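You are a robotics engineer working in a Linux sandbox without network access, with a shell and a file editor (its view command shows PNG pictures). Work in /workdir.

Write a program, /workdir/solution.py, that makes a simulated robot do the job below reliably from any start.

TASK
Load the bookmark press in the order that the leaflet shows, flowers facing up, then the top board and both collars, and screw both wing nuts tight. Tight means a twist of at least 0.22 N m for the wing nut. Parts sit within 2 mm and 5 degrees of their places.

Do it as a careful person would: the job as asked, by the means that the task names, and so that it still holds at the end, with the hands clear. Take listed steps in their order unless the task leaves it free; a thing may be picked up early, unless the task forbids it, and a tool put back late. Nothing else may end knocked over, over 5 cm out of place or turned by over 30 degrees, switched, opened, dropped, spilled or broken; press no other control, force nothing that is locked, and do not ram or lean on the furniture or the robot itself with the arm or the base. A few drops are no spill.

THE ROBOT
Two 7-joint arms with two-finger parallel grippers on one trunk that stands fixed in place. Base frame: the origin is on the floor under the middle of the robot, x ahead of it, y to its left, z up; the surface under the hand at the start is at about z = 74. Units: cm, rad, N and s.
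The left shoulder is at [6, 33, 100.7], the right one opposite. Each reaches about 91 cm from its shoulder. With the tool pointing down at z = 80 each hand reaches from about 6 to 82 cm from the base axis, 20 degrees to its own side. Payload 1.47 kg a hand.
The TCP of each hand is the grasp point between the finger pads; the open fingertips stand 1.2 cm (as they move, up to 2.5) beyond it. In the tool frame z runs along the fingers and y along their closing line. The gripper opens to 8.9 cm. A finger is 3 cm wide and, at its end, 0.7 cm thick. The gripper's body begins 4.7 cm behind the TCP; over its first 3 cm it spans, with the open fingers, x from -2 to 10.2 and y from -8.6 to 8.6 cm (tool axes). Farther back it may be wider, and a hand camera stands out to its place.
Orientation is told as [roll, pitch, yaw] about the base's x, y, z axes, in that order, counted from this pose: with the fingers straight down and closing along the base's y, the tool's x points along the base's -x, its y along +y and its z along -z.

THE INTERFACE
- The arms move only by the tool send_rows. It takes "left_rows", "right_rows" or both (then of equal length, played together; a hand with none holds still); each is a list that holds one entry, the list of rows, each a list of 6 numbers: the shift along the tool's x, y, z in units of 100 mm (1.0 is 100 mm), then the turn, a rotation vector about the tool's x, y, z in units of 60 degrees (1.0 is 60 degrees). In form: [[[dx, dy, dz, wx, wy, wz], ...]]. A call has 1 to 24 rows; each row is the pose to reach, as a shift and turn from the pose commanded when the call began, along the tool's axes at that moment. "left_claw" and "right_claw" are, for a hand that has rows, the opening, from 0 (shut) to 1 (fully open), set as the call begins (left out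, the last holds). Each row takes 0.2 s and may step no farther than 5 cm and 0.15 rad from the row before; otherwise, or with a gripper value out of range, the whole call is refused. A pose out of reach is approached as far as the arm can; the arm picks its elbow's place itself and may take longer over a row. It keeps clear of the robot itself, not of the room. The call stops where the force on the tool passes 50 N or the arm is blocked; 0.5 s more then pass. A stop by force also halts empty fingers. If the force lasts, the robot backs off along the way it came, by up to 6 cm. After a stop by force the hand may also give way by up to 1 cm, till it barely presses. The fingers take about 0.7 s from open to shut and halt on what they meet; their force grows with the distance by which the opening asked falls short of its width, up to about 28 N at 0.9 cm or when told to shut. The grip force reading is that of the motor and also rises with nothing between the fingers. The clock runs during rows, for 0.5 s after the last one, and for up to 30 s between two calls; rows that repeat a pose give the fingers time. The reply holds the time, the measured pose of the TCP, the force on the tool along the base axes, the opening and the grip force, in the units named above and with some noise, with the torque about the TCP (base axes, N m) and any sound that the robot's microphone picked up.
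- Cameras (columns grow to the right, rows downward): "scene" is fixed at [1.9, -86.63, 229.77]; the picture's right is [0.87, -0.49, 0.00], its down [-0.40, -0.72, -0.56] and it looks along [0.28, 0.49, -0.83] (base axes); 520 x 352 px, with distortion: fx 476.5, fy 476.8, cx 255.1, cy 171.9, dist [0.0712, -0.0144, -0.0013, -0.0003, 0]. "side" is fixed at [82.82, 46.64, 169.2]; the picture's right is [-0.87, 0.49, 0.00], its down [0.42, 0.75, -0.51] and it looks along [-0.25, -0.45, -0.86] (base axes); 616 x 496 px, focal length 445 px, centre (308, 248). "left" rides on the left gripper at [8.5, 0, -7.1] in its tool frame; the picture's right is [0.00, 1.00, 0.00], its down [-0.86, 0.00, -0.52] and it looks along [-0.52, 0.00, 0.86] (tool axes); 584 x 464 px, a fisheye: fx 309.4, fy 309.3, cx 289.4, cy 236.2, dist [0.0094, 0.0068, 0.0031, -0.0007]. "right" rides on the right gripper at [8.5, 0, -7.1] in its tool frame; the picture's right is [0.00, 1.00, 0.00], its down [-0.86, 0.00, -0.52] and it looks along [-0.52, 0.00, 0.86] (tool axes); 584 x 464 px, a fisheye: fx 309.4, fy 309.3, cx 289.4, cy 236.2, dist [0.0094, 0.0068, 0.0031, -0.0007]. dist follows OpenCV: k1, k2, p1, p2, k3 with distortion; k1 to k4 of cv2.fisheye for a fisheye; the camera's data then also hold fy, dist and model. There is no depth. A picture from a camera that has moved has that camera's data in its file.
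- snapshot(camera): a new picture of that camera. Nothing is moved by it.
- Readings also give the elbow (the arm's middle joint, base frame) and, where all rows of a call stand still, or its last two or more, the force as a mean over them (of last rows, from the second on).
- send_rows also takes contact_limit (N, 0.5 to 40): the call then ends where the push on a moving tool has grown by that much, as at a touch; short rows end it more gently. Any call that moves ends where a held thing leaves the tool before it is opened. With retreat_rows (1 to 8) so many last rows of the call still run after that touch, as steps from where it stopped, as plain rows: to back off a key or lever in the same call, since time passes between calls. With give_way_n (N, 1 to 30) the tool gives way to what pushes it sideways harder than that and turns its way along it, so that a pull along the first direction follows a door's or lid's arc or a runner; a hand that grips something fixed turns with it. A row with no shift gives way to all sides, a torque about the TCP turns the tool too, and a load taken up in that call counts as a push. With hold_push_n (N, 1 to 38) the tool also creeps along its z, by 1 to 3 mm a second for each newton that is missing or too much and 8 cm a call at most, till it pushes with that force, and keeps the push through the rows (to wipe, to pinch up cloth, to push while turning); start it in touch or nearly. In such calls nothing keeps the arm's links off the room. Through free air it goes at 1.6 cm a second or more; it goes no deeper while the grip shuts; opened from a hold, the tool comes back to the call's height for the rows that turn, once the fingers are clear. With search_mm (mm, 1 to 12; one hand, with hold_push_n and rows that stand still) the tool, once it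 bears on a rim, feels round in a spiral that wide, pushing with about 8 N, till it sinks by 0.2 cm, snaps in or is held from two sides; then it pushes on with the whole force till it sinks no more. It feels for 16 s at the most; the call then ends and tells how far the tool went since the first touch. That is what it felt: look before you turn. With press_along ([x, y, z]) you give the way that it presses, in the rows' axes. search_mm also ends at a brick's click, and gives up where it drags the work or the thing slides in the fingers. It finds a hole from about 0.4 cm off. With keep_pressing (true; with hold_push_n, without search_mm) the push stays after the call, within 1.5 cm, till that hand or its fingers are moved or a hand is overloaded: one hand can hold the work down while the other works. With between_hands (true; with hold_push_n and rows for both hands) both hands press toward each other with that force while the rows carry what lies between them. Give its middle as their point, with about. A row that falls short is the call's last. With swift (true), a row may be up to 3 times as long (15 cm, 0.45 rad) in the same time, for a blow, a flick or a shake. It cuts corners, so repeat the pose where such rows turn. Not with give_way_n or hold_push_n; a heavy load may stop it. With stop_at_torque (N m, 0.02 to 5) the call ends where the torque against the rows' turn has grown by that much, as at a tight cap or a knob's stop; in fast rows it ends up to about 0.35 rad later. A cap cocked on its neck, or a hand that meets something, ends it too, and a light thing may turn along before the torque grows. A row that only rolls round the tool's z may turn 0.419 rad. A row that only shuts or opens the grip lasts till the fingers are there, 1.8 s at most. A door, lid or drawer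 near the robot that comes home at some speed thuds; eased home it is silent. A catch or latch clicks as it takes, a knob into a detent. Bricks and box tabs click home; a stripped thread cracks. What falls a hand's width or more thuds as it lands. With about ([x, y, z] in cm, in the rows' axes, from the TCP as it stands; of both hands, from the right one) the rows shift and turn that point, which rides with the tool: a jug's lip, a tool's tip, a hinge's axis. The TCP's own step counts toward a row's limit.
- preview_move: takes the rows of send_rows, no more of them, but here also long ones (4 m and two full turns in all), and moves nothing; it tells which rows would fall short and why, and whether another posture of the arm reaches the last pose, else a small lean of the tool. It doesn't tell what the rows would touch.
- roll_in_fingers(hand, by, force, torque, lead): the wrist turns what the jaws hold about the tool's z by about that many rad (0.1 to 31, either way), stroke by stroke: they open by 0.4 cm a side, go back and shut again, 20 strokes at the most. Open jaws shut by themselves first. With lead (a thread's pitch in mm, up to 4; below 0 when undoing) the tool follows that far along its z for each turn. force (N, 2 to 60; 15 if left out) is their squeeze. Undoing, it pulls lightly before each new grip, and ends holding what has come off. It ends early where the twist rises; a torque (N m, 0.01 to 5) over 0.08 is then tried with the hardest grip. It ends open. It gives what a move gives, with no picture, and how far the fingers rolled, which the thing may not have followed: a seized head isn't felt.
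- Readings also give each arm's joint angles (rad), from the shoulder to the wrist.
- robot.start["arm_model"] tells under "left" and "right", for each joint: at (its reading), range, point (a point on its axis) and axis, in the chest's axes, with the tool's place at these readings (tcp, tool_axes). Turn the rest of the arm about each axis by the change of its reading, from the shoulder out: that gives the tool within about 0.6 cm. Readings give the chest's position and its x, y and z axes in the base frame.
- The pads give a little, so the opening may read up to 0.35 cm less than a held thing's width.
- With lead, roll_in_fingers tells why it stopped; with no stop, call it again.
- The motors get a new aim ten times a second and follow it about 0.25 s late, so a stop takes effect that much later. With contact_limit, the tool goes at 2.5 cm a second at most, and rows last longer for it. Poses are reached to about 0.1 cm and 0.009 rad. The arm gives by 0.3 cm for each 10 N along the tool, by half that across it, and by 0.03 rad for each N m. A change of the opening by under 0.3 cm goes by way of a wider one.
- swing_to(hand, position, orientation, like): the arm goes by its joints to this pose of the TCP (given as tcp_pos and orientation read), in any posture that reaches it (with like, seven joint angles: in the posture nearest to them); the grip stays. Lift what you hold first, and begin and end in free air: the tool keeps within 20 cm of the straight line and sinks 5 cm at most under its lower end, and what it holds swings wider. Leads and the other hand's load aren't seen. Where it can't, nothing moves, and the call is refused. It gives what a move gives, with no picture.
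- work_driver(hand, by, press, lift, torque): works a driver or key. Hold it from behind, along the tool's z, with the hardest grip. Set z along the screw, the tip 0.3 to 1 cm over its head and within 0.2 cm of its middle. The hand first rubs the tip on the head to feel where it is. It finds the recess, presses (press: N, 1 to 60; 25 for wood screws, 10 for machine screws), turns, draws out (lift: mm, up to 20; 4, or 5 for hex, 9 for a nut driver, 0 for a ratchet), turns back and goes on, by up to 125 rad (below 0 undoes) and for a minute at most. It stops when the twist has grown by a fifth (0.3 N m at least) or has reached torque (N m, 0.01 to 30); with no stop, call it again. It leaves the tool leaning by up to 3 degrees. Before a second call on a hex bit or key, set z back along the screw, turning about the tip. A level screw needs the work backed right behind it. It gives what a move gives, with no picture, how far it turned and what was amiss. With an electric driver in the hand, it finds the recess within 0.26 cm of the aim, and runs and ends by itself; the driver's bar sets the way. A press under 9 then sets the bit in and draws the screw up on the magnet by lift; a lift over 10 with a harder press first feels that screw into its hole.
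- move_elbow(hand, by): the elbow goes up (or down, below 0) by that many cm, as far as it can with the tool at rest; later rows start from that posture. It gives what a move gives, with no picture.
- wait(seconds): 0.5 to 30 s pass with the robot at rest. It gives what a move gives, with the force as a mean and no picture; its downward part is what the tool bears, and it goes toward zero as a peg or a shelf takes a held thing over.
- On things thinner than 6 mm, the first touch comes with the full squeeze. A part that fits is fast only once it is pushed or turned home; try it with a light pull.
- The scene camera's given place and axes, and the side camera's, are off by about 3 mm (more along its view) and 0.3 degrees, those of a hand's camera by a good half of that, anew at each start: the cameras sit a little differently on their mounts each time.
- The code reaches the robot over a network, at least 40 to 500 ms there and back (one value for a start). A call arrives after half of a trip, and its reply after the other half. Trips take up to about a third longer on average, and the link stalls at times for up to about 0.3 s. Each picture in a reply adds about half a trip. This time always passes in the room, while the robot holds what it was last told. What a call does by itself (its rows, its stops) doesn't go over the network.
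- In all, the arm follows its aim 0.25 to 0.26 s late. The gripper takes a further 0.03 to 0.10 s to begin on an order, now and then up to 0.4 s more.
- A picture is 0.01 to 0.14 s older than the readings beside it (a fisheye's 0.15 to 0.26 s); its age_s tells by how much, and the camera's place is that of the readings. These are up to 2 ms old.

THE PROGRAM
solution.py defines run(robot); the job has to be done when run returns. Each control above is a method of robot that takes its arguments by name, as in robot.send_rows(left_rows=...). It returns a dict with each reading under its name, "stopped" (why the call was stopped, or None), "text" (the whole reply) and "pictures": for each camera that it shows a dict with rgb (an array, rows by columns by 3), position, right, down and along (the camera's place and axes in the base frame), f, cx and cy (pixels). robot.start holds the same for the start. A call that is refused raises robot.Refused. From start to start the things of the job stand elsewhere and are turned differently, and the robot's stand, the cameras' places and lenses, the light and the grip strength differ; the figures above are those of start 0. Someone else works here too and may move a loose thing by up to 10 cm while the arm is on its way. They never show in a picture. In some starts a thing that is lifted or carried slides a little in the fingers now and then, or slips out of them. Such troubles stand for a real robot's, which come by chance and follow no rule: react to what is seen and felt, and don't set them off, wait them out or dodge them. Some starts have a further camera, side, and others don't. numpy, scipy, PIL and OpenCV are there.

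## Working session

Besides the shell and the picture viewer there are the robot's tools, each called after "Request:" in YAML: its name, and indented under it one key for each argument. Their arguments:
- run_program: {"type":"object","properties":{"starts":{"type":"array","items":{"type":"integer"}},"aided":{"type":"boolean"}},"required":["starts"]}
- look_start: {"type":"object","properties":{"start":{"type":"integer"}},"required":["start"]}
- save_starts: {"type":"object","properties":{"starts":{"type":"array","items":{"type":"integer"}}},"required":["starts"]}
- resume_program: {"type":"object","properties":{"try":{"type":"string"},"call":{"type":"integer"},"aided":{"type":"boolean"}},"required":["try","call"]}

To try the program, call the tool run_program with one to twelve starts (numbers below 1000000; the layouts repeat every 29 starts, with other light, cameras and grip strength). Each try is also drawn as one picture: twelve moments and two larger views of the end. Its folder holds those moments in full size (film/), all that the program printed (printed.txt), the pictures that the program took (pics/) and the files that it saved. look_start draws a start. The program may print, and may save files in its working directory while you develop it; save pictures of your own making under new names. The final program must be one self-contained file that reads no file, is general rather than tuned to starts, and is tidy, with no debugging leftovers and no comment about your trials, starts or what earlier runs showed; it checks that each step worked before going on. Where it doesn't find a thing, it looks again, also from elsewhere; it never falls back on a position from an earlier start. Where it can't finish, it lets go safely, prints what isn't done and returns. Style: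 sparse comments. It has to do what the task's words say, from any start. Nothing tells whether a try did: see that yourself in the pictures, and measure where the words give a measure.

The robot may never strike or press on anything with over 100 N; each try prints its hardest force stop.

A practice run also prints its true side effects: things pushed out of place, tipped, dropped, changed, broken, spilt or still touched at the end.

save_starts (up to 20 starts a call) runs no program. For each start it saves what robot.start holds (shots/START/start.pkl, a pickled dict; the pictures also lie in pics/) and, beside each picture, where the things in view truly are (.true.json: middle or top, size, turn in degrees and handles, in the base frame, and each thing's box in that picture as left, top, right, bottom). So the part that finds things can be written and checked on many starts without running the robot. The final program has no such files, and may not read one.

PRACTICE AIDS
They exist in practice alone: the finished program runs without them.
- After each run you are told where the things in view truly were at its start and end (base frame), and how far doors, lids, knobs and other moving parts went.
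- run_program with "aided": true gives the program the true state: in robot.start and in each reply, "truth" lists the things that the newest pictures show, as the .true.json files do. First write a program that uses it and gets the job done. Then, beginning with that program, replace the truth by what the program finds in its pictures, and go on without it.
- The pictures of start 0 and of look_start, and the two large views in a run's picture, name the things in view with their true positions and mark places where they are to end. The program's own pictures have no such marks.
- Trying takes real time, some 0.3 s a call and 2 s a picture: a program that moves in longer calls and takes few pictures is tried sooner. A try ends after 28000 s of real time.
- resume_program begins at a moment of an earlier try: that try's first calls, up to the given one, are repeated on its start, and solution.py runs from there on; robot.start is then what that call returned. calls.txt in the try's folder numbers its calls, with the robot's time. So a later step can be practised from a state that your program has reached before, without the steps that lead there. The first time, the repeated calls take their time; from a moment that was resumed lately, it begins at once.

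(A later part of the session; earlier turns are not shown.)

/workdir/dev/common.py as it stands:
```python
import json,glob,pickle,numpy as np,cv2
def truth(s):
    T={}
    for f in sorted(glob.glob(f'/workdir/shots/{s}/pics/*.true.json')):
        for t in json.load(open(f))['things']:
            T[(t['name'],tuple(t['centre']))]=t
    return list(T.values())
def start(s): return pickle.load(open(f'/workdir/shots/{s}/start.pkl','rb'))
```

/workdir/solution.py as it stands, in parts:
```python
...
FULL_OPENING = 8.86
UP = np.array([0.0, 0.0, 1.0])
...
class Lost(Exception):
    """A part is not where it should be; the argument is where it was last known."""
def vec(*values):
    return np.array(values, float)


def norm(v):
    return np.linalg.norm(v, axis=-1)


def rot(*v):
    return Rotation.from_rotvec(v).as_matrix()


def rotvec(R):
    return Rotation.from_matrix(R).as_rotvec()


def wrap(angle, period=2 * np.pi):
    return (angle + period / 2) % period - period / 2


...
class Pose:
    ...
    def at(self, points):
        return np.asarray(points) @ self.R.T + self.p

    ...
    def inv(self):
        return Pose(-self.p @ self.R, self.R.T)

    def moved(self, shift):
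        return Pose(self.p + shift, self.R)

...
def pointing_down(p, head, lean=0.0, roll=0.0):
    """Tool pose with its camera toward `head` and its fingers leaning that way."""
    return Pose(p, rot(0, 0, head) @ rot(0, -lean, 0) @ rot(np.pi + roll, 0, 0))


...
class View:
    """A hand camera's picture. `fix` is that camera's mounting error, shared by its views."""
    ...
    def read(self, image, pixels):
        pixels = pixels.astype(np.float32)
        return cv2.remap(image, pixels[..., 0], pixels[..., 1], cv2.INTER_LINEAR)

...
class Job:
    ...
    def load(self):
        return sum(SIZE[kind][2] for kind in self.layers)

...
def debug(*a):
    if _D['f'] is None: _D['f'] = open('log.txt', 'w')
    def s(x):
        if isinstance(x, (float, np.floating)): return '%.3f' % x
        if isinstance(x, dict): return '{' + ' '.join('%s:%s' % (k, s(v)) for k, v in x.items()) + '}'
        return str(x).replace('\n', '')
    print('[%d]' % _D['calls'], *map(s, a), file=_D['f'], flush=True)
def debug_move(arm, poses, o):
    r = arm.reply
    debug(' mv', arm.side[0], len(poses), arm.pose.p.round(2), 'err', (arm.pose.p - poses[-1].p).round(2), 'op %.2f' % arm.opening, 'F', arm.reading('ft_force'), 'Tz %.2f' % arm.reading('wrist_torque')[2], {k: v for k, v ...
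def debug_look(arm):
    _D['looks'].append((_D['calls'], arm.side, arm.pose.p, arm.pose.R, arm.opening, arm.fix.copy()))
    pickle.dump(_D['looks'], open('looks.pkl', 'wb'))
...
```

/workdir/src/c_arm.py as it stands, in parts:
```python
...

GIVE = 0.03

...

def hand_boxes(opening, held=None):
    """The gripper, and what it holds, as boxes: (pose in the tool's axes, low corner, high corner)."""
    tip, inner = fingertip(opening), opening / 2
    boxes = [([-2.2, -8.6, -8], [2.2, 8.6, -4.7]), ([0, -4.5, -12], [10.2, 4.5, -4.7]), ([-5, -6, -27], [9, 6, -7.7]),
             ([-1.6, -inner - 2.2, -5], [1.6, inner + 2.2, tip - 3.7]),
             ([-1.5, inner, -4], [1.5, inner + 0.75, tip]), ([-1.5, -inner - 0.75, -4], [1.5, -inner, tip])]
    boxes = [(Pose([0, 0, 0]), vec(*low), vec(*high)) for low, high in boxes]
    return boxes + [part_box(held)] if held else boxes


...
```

```bash
cd /workdir; sed -n 190,232p runs/013_start8/log.txt | cut -c1-230; cat dev/plan.py; cat dev/data.py
```

```text
[160]  mv l 4 [63.99 21.8  78.99] err [ 0.16 -0.    0.21] op 6.69 F [-0.8  0.7 -0.5] Tz -0.01 {left_claw:0.745}  
[161]  mv l 6 [63.88 21.78 77.19] err [ 0.05 -0.02  0.11] op 6.69 F [-0.7 -0.5  0.7] Tz -0.04 {contact_limit:4.000}  
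[162]  mv l 4 [63.87 21.77 77.19] err [ 0.03 -0.03  0.08] op 5.18 F [-0.7  0.4  0.5] Tz 0.00 {left_claw:0.000}  
[163]  mv l 4 [63.92 21.95 79.72] err [0.07 0.16 0.09] op 5.18 F [ 0.3 -0.1 -1.2] Tz 0.02   
[164] held felt q 1.000 [0.019 0.1   2.009] rv [ 0.    -0.    -0.001] {0:1.000 2:1.000 4:1.000}
[165]  mv l 18 [45.7   4.26 85.92] err [10.24  9.64  1.71] op 0.01 F [-0.2 -2.   1. ] Tz 0.00  stopped in row 12 (left hand): the held thing left the tool; the commanded pose is now the measured one 
[166] LOST felt [45.95   4.501 83.762]
[167]  mv l 4 [46.22  4.71 95.67] err [ 0.27  0.21 -0.33] op 8.88 F [ 0.1  0.8 -0.3] Tz -0.01 {left_claw:1.000}  
[169]  mv l 10 [ 46.25   4.67 100.24] err [0.3  0.17 0.24] op 8.88 F [-0.1 -0.4 -0.3] Tz -0.03 {left_claw:1.000}  
[171]  mv l 19 [ 45.94   4.72 100.05] err [-0.01  0.22  0.05] op 8.88 F [ 0.1 -0.5 -1.2] Tz 0.01 {left_claw:1.000}  
[173]  mv l 15 [ 46.77  36.34 104.26] err [-0.23  0.34  0.26] op 8.88 F [-0.3  0.1 -0.4] Tz 0.04 {left_claw:1.000}  
[174] fetch felt [48.542  6.612 74.833] right False cost 5.780 skew -0.400 [-4.387  0.146  2.308]
[175]  mv l 6 [ 26.77  45.7  102.16] err [-0.23 -0.3   0.16] op 8.88 F [ 0.2  0.4 -0.3] Tz -0.01   
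[176]  mv r 22 [52.36  4.21 81.49] err [-0.06 -0.31 -0.62] op 8.88 F [ 0.   0.4 -0.5] Tz -0.02 {right_claw:1.000}  
[177] seen felt [48.59   6.886 75.085] [0.047 0.274 0.252] dyaw -0.010 tilt 0.439 {0:1.000 1:1.000 2:1.000 4:1.000 5:1.000}
[178]  mv r 3 [52.47  4.99 79.02] err [-0.05  0.2   0.06] op 8.36 F [-0.2  0.2  0.3] Tz 0.02 {right_claw:0.938}  
[179]  mv r 6 [52.45  5.   77.43] err [-0.07  0.21  0.17] op 8.36 F [-1.   0.9 -0.1] Tz 0.02 {contact_limit:4.000}  
[180]  mv r 4 [52.36  4.97 77.41] err [-0.15  0.13  0.11] op 0.01 F [ 0.1 -0.1  0.6] Tz 0.05 {right_claw:0.000}  
[181]  mv r 4 [52.37  5.02 77.46] err [-0.1   0.15  0.13] op 8.35 F [0.4 0.2 0.1] Tz -0.02 {right_claw:0.938}  
[182]  mv r 3 [52.51  4.9  82.38] err [-0.01  0.11  0.12] op 8.35 F [-0.4  0.5 -0.8] Tz 0.00   
[182] fetch felt [48.59   6.886 75.085] right False cost 4.260 skew -0.200 [0.118 0.429 1.845]
[183]  mv r 4 [48.8   7.43 82.15] err [0.06 0.16 0.21] op 8.88 F [-0.8  1.1 -0.5] Tz -0.01 {right_claw:1.000}  
[184] seen felt [48.366  6.751 74.484] [-0.224 -0.135 -0.601] dyaw 0.000 tilt 0.068 {0:1.000 1:1.000 2:1.000 3:1.000 4:1.000 5:1.000}
[184] fetch felt [48.366  6.751 74.484] right True cost 0.760 skew 0 [-0.    -0.     2.265]
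[185]  mv r 24 [48.47  6.9  81.74] err [ 0.09 -0.   -0.  ] op 8.88 F [ 0.1 -0.1  0.3] Tz -0.01 {right_claw:1.000}  
[186] seen felt [48.288  6.683 74.411] [-0.078 -0.069 -0.073] dyaw -0.001 tilt 0.069 {0:0.875 1:0.643 2:1.000 3:1.000 4:1.000 5:1.000}
[187]  mv r 4 [48.44  6.87 78.26] err [ 0.11  0.04 -0.11] op 6.62 F [1.  0.2 0.8] Tz 0.00 {right_claw:0.745}  
[188]  mv r 6 [48.41  6.82 76.69] err [ 0.08 -0.01  0.02] op 6.62 F [-0.5 -0.3 -0.1] Tz -0.02 {contact_limit:4.000}  
[189]  mv r 4 [48.41  6.82 76.7 ] err [ 0.06 -0.01  0.02] op 5.20 F [-0.4 -0.5 -0.3] Tz 0.01 {right_claw:0.000}  
[190]  mv r 4 [48.36  6.93 79.34] err [-0.01  0.1   0.16] op 5.20 F [-0.1  0.9 -1. ] Tz -0.01   
[191] held felt q 0.969 [-0.088  0.031  2.228] rv [-0.     0.005  0.002] {0:1.000 1:0.929 2:1.000 4:1.000 5:1.000}
[192]  mv r 12 [35.51 -5.42 84.35] err [-0.07  0.03 -0.08] op 5.20 F [-0.1  0.5 -1.2] Tz 0.00   
[193] held felt q 1.000 [-0.05  -0.035  2.236] rv [-0.     0.001  0.002] {0:1.000 1:1.000 2:1.000 4:1.000 5:1.000}
[193] tip [ 0.046 -0.034 -0.001] 1.008 1.000
[194]  mv r 8 [35.52 -5.59 82.05] err [-0.06 -0.04  0.01] op 5.20 F [-1.   0.5 -0.2] Tz -0.01 {contact_limit:2.500}  
[195] held felt q 0.878 [-0.044 -0.033  2.236] rv [0.    0.001 0.003] {0:1.000 1:1.000 2:0.917 4:0.750 5:1.000}
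[196]  mv r 6 [35.63 -5.67 80.01] err [ 0.07 -0.11 -0.12] op 5.20 F [ 0.   0.4 -0.2] Tz 0.07 {contact_limit:4.000}  
[197]  mv r 4 [35.63 -5.67 80.01] err [ 0.05 -0.08 -0.09] op 6.80 F [ 0.2 -0.5 -0.4] Tz -0.02 {right_claw:0.767}  
[198]  mv r 3 [35.37 -5.35 85.89] err [-0.16  0.16  0.09] op 8.87 F [ 0.5 -0.3 -0.3] Tz 0.00 {right_claw:1.000}  
[199] lid felt [-0.008  0.106 -0.004] -0.003 {0:0.906 1:1.000 2:1.000 3:0.500 4:0.167 5:0.750} felt
[199] tip [-0.031 -0.028 -0.001] 0.475 1.000
[199] studs [[ 0.029  0.027 -0.001] [ 0.029  0.003 -0.   ]] {0:1.000 1:0.900}
[199] DONE felt
import sys; sys.path.insert(0,'/workdir/dev')
from data import *
from common import truth, start
import types,time
S.debug=lambda *a:None
def world(s):
    tr=truth(s); rb=types.SimpleNamespace(start=start(s)); job=Job(rb)
    T=things(tr); job.base=[t for t in T if t.kind=='base'][0]; job.loose=[t for t in T if t.kind!='base']
    for t in job.loose: t.score=2
    job.rests=[Thing('rest',level(*t['centre'][:2],74,np.radians(t['yaw']))) for t in tr if t['name']=='layer rest']
    L=[t for t in tr if t['name']=='leaflet']
    job.leaflet=level(L[0]['centre'][0]-9.65,L[0]['centre'][1],74) if L else None
    job.active=job.arms[0]
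    return job
if __name__=='__main__':
  for s in (map(int,sys.argv[1:]) if sys.argv[1:] else range(29)):
    job=world(s); t0=time.time(); out=[]
    studs=[job.base.pose.at([e*STUD_X,0,STUD_TOP+4.2]) for e in (-1,1)]
    sp=[max(a.spare_reach(p,pointing_down(p,0).R) for a in job.arms) for p in studs]
    for kind in ORDER+('collar','collar','nut','nut'):
        parts=[t for t in job.loose if t.kind==kind]
        if not parts: out.append(kind+':unseen')
        else:
            pl=[(job.straight_way(t),t) for t in parts]; ok=[p for p in pl if p[0]]
            if ok:
                (a,g),t=ok[0]
                if g.cost>0: out.append('%s:c%.1f'%(kind,g.cost))
            else:
                pl=[(next(job.takes(t,False),None),t) for t in parts]; ok=[p for p in pl if p[0]]; t=parts[0]
                if not ok: out.append(kind+':NOGRIP')
                else:
                    (a,g),t=ok[0]; a.held=Thing(kind,g.pose.inv()); T=t.pose*g.pose
                    a.reply=dict(a.reply); a.reply[a.side+'_tcp_pos']=T.p; a.reply[a.side+'_orientation']=Rotation.from_matrix(T.R@np.diag([-1.,1,-1])).as_euler('xyz'); a.reply[a.side+'_opening']=g.width
                    job.loose.remove(t); p=job.set_down_place(a,t.pose.p); job.loose.append(t); a.held=None
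                    out.append('%s:re(c%.1f sk%.1f %s)'%(kind,g.cost,g.skew,'ok' if p else 'NOPLACE'))
            job.loose.remove(t)
        if kind in ('collar','nut'):
            e=min(job.on_stud,key=lambda e:len(job.on_stud[e])); job.on_stud[e].append(kind)
        else: job.load+=SIZE[kind][2]
    print(s,'%.0fs'%(time.time()-t0),job.base.pose.p[:2],'%.0f'%np.degrees(job.base.pose.yaw),'stud spare',np.round(sp,1),'L' if job.leaflet else '-',' '.join(out),flush=True)
import sys,pickle,numpy as np,cv2,glob,importlib.util,types
sys.path.insert(0,'/workdir/dev')
S=types.ModuleType('S'); exec(compile(''.join(open(f).read() for f in sorted(glob.glob('/workdir/src/*.py'))),'src','exec'),S.__dict__)
globals().update({k:v for k,v in S.__dict__.items() if not k.startswith('__')})
np.set_printoptions(precision=2,suppress=True,linewidth=170)
NAMES={'press base':'base','felt pad':'felt','pink blotter':'pink','white blotter':'white','blue blotter':'blue','corrugated card':'card','top board':'board','brass collar':'collar','wing nut':'nut'}
def tool(r,h): return Pose(r[h+'_tcp_pos'],Rotation.from_euler('xyz',r[h+'_orientation']).as_matrix()@np.diag([-1.,1,-1]))
def things(tr):
    out=[]
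    for t in tr:
        if t['name'] in NAMES:
            k=NAMES[t['name']]; z=t['foot_top_z'][0]
            if k=='board': z=t['centre'][2]-.6
            th=Thing(k,level(*t['centre'][:2],z,np.radians(t['yaw']))); th.t=t; out.append(th)
    return out
def load(s,run='006'):
    D=pickle.load(open(glob.glob(f'/workdir/runs/{run}_start{s}/D.pkl')[0],'rb')); fix={'left':np.zeros(6),'right':np.zeros(6)}; V=[]
    for d in D:
        v=View(d['pic'],fix[d['h']],tool(d['r'],d['h']),d['r'][d['h']+'_opening']); v.tag=d['tag']; v.h=d['h']; v.truth=things(d['truth']); V.append(v)
    return V,fix
def draw(v,ths,k=2,load=0):
    im=cv2.resize(v.rgb[...,::-1].astype(np.uint8),None,fx=k,fy=k,interpolation=cv2.INTER_CUBIC)
    cs,_=cv2.findContours(cv2.resize(v.free,None,fx=k,fy=k,interpolation=cv2.INTER_NEAREST),cv2.RETR_LIST,cv2.CHAIN_APPROX_SIMPLE); cv2.drawContours(im,cs,-1,(255,128,0),1)
    for t in ths:
        P,e,_,_=match_edges(v,t,3)
        for u,x in zip(v.pixel(P),e): cv2.circle(im,tuple(int(a) for a in ((u+.5)*k-.5)*8),8,(0,255,0) if abs(x)<1.1 else (0,0,255),-1,cv2.LINE_AA,3)
    return im
def loadcal(s):
    V,fix=load(s); f,T=pickle.load(open(f'/tmp/cal{s}.pkl','rb'))
    for h in fix: fix[h][:]=f[h]
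    return V,[Thing(k,Pose(p,R)) for k,p,R in T]
S.debug=lambda *a:None
```

```bash
cd /workdir; rm -rf /tmp/src_v2; cp -r src /tmp/src_v2; python - <<'EOF'
import re
p='src/c_arm.py'; s=open(p).read()
a=s.index('GIVE = 0.03'); b=s.index('def hand_boxes')
new='''GIVE = vec(0.015, 0.015, 0.03)
TWIST_RANGE = 2.5


def head_and_lean(R):
    axis = np.cross(-UP, R[:, 2])
    lean = axis / (norm(axis) + 1e-12) * np.arctan2(norm(axis), -R[2, 2])
    x = rot(*-lean) @ R[:, 0]
    return np.arctan2(x[1], x[0]), lean


def turn_between(a, b):
    return norm(rotvec(a.R.T @ b.R))


class Arm:
    def __init__(self, robot, side):
        self.robot, self.side, self.reply = robot, side, robot.start
        self.sign = 1 if side == "left" else -1
        self.shoulder = vec(6, 33 * self.sign, 100.7)
        self.home = pointing_down([27, 46 * self.sign, 102], 0.55 * self.sign)
        self.fix = np.zeros(6)
        self.aim, self.doubt = self.pose, np.full(3, 0.01)
        self.span = 64.88
        self.held, self.held_width = None, 0.0

    def reading(self, name):
        return np.array(self.reply[f"{self.side}_{name}"], float)

    @property
    def pose(self):
        turn = Rotation.from_euler("xyz", self.reading("orientation")).as_matrix()
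        return Pose(self.reading("tcp_pos"), turn @ np.diag([-1.0, 1, -1]))

    @property
    def opening(self):
        return float(self.reading("opening"))

    @property
    def elbow_sag(self):
        """How far the elbow has swung from its highest place."""
        axis = self.pose.at([0, 0, -24.7]) - self.shoulder
        top, now = np.cross(axis, UP), np.cross(axis, self.reading("elbow") - self.shoulder)
        return np.arctan2(norm(np.cross(top, now)), top @ now)

    def bearing(self, p):
        return np.arctan2(p[..., 1] - self.shoulder[1], p[..., 0] - self.shoulder[0])

    def twist(self, p, R):
        """The last joint's angle, nearly: how far the camera is turned from pointing away from the shoulder."""
        return wrap(np.arctan2(R[..., 1, 0], R[..., 0, 0]) - self.bearing(p))

    def spare_reach(self, p, R):
        z = R[..., 2]
        wrist = p - 24.7 * z - self.shoulder
        along = (wrist * z).sum(-1)
        return self.span - np.hypot(along, norm(wrist - along[..., None] * z) - 7.6)

    def reaches(self, p, R, spare=0.7):
        clear_of_shoulder = norm((p - self.shoulder)[..., :2]) > 24
        return (self.spare_reach(p, R) > spare) & (abs(self.twist(p, R)) < TWIST_RANGE) & clear_of_shoulder

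    def is_at(self, pose):
        return norm(self.pose.p - pose.p) < 0.9 and turn_between(self.pose, pose) < 0.04

    def steps(self, start, end, stride=4.5, ease=False):
        """A straight way, on which the wrist turns the way that keeps it from its stop."""
        ends = []
        for pose in (start, end):
            head, lean = head_and_lean(pose.R)
            ends.append(np.r_[pose.p, self.bearing(pose.p) + wrap(head - self.bearing(pose.p)), lean])
        change = ends[1] - ends[0]
        count = np.ceil(max(1, norm(change[:3]) / stride, (abs(change[3]) + norm(change[4:])) / 0.14))
        slowing = count - 0.5 ** np.arange(1, 6) if ease and norm(change[:3]) > 0.5 * count else []
        way = ends[0] + change * np.r_[np.arange(1, count), slowing, count][:, None] / count
        return [Pose(q[:3], rot(*q[4:]) @ pointing_down(q[:3], q[3]).R) for q in way]

    def follow(self, aim, scatter=0.06, unsure=0.0):
        """Keeps track of the commanded pose, from which rows count. The readings scatter about it."""
        off = self.pose.p - GIVE * self.reading("ft_force") - aim.p
        self.doubt += np.square(unsure) + 2e-5 + (norm(off) > 0.9)
        share = self.doubt / (self.doubt + scatter ** 2)
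        self.doubt *= 1 - share
        turned = turn_between(self.pose, aim) > 0.012 + 0.03 * norm(self.reading("wrist_torque"))
        self.aim = Pose(aim.p + share * off, self.pose.R if turned else aim.R)

    def play(self, poses, opening=None, **options):
        """Sends the poses as rows; gives the reason if they were stopped or fell short."""
        if opening is not None:
            options[f"{self.side}_claw"] = float(np.clip(opening / FULL_OPENING, 0, 1))
        for first in range(0, len(poses), 24):
            part = poses[first:first + 24]
            rows = [self.aim.inv() * pose for pose in part]
            numbers = [np.r_[row.p / 10, rotvec(row.R) / (np.pi / 3)].tolist() for row in rows]
            self.reply = self.robot.send_rows(**{f"{self.side}_rows": [numbers]}, **options)
            stopped = self.reply["stopped"]
            debug_move(self, part, options)  #DBG
            if stopped and "row's line" not in stopped:
                self.aim, self.doubt = self.pose, np.full(3, 1e-3)
            elif stopped or "hold_push_n" in options:
                self.follow(part[-1], 0.06, UP)
            else:
                strides = norm(np.diff([np.zeros(3)] + [row.p for row in rows], axis=0))
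                self.follow(part[-1], 0.06 + 0.05 * strides[-4:].max() if strides.any() else 1.0)
                stopped = None if self.is_at(part[-1]) else "fell short"
            if self.held and (stopped or self.opening < 0.7 * self.held_width):
                self.check_hold()
            if stopped:
                return stopped
        return None

    def rest(self, seconds=0.5):
        self.reply = self.robot.wait(seconds=seconds)

    def check_hold(self):
        self.rest()
        if self.opening < (0.15 if self.held.small else 4):
            where, self.held = (self.pose * self.held.pose).p, None
            raise Lost(where)

    def go(self, *corners, opening=None, stride=4.5, **options):
        poses = [self.aim]
        for corner in corners:
            poses += self.steps(poses[-1], corner, stride, ease=corner is corners[-1]) + [corner]
        return self.play(poses[1:], opening, **options)

    def rise(self, height, **options):
        return self.go(self.aim.moved(height * UP), **options)

    def feel_to(self, *corners, limit=4.0):
        """Moves slowly and stops at a touch."""
        return self.go(*corners, stride=0.4, contact_limit=limit)

    def roll(self, angle, step, pause=0, opening=None, **options):
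        """Turns the upright hand clockwise, as seen from above."""
        angles = np.linspace(0, -angle, int(np.ceil(abs(angle) / step)) + 1)[1:]
        poses = [Pose(self.aim.p, rot(0, 0, a) @ self.aim.R) for a in angles]
        return self.play([self.aim] * pause + poses, opening, **options)

    def set_jaws(self, opening):
        self.play([self.aim] * 4, opening)

    def let_go(self, opening):
        self.held = None
        self.set_jaws(opening)

    def raise_elbow(self):
        self.reply = self.robot.move_elbow(hand=self.side, by=20)
        debug("elbow", self.elbow_sag, self.pose.p - self.aim.p, self.reply["text"][:200])  #DBG
        self.follow(self.aim, 0.1, 0.06)

    def swing_home(self):
        euler = Rotation.from_matrix(self.home.R @ np.diag([-1.0, 1, -1])).as_euler("xyz")
        self.reply = self.robot.swing_to(hand=self.side, position=self.home.p.tolist(), orientation=euler.tolist(),
                                         like=[-0.55, 0, 0, 2, 0, 1.2, 0])
        self.follow(self.home, 0.1)

    def look(self):
        picture = self.robot.snapshot(camera=self.side)["pictures"][self.side]
        debug_look(self)  #DBG
        return View(picture, self.fix, self.pose, self.opening)


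'''
open(p,'w').write(s[:a]+new+s[b:])
EOF
grep -n '"stopped"' -r runs/013_start0/solution.py | head -3; grep -o "stopped in.*" runs/013_start0/log.txt | head -1 | cut -c1-300; python - <<'EOF'
import pickle,glob
f=glob.glob('/workdir/shots/0/start.pkl')[0]; d=pickle.load(open(f,'rb')); print(list(d.keys())); print(d['arm_model']['left']['range'])
EOF
```

```text
614:        if self.reply["stopped"]:
631:            stopped = self.reply["stopped"]
stopped in row 5 (left hand): the force on the tool changed by as much as was asked; the commanded pose now lies on the row's line, as far along as the tool got 
['stopped', 'text', 'time_s', 'left_tcp_pos', 'left_orientation', 'left_ft_force', 'left_wrist_torque', 'left_opening', 'left_grip_force', 'left_joint angles', 'left_elbow', 'right_tcp_pos', 'right_orientation', 'right_ft_force', 'right_wrist_torque', 'right_opening', 'right_grip_force', 'right_joint angles', 'right_elbow', 'chest position', 'chest axes', 'pictures', 'arm_model']
[[-3.05433, 3.05433], [-2.02458, 2.05949], [-3.05433, 3.05433], [-0.05236, 3.15905], [-3.05433, 3.05433], [-1.65806, 3.10669], [-3.05433, 3.05433]]
```

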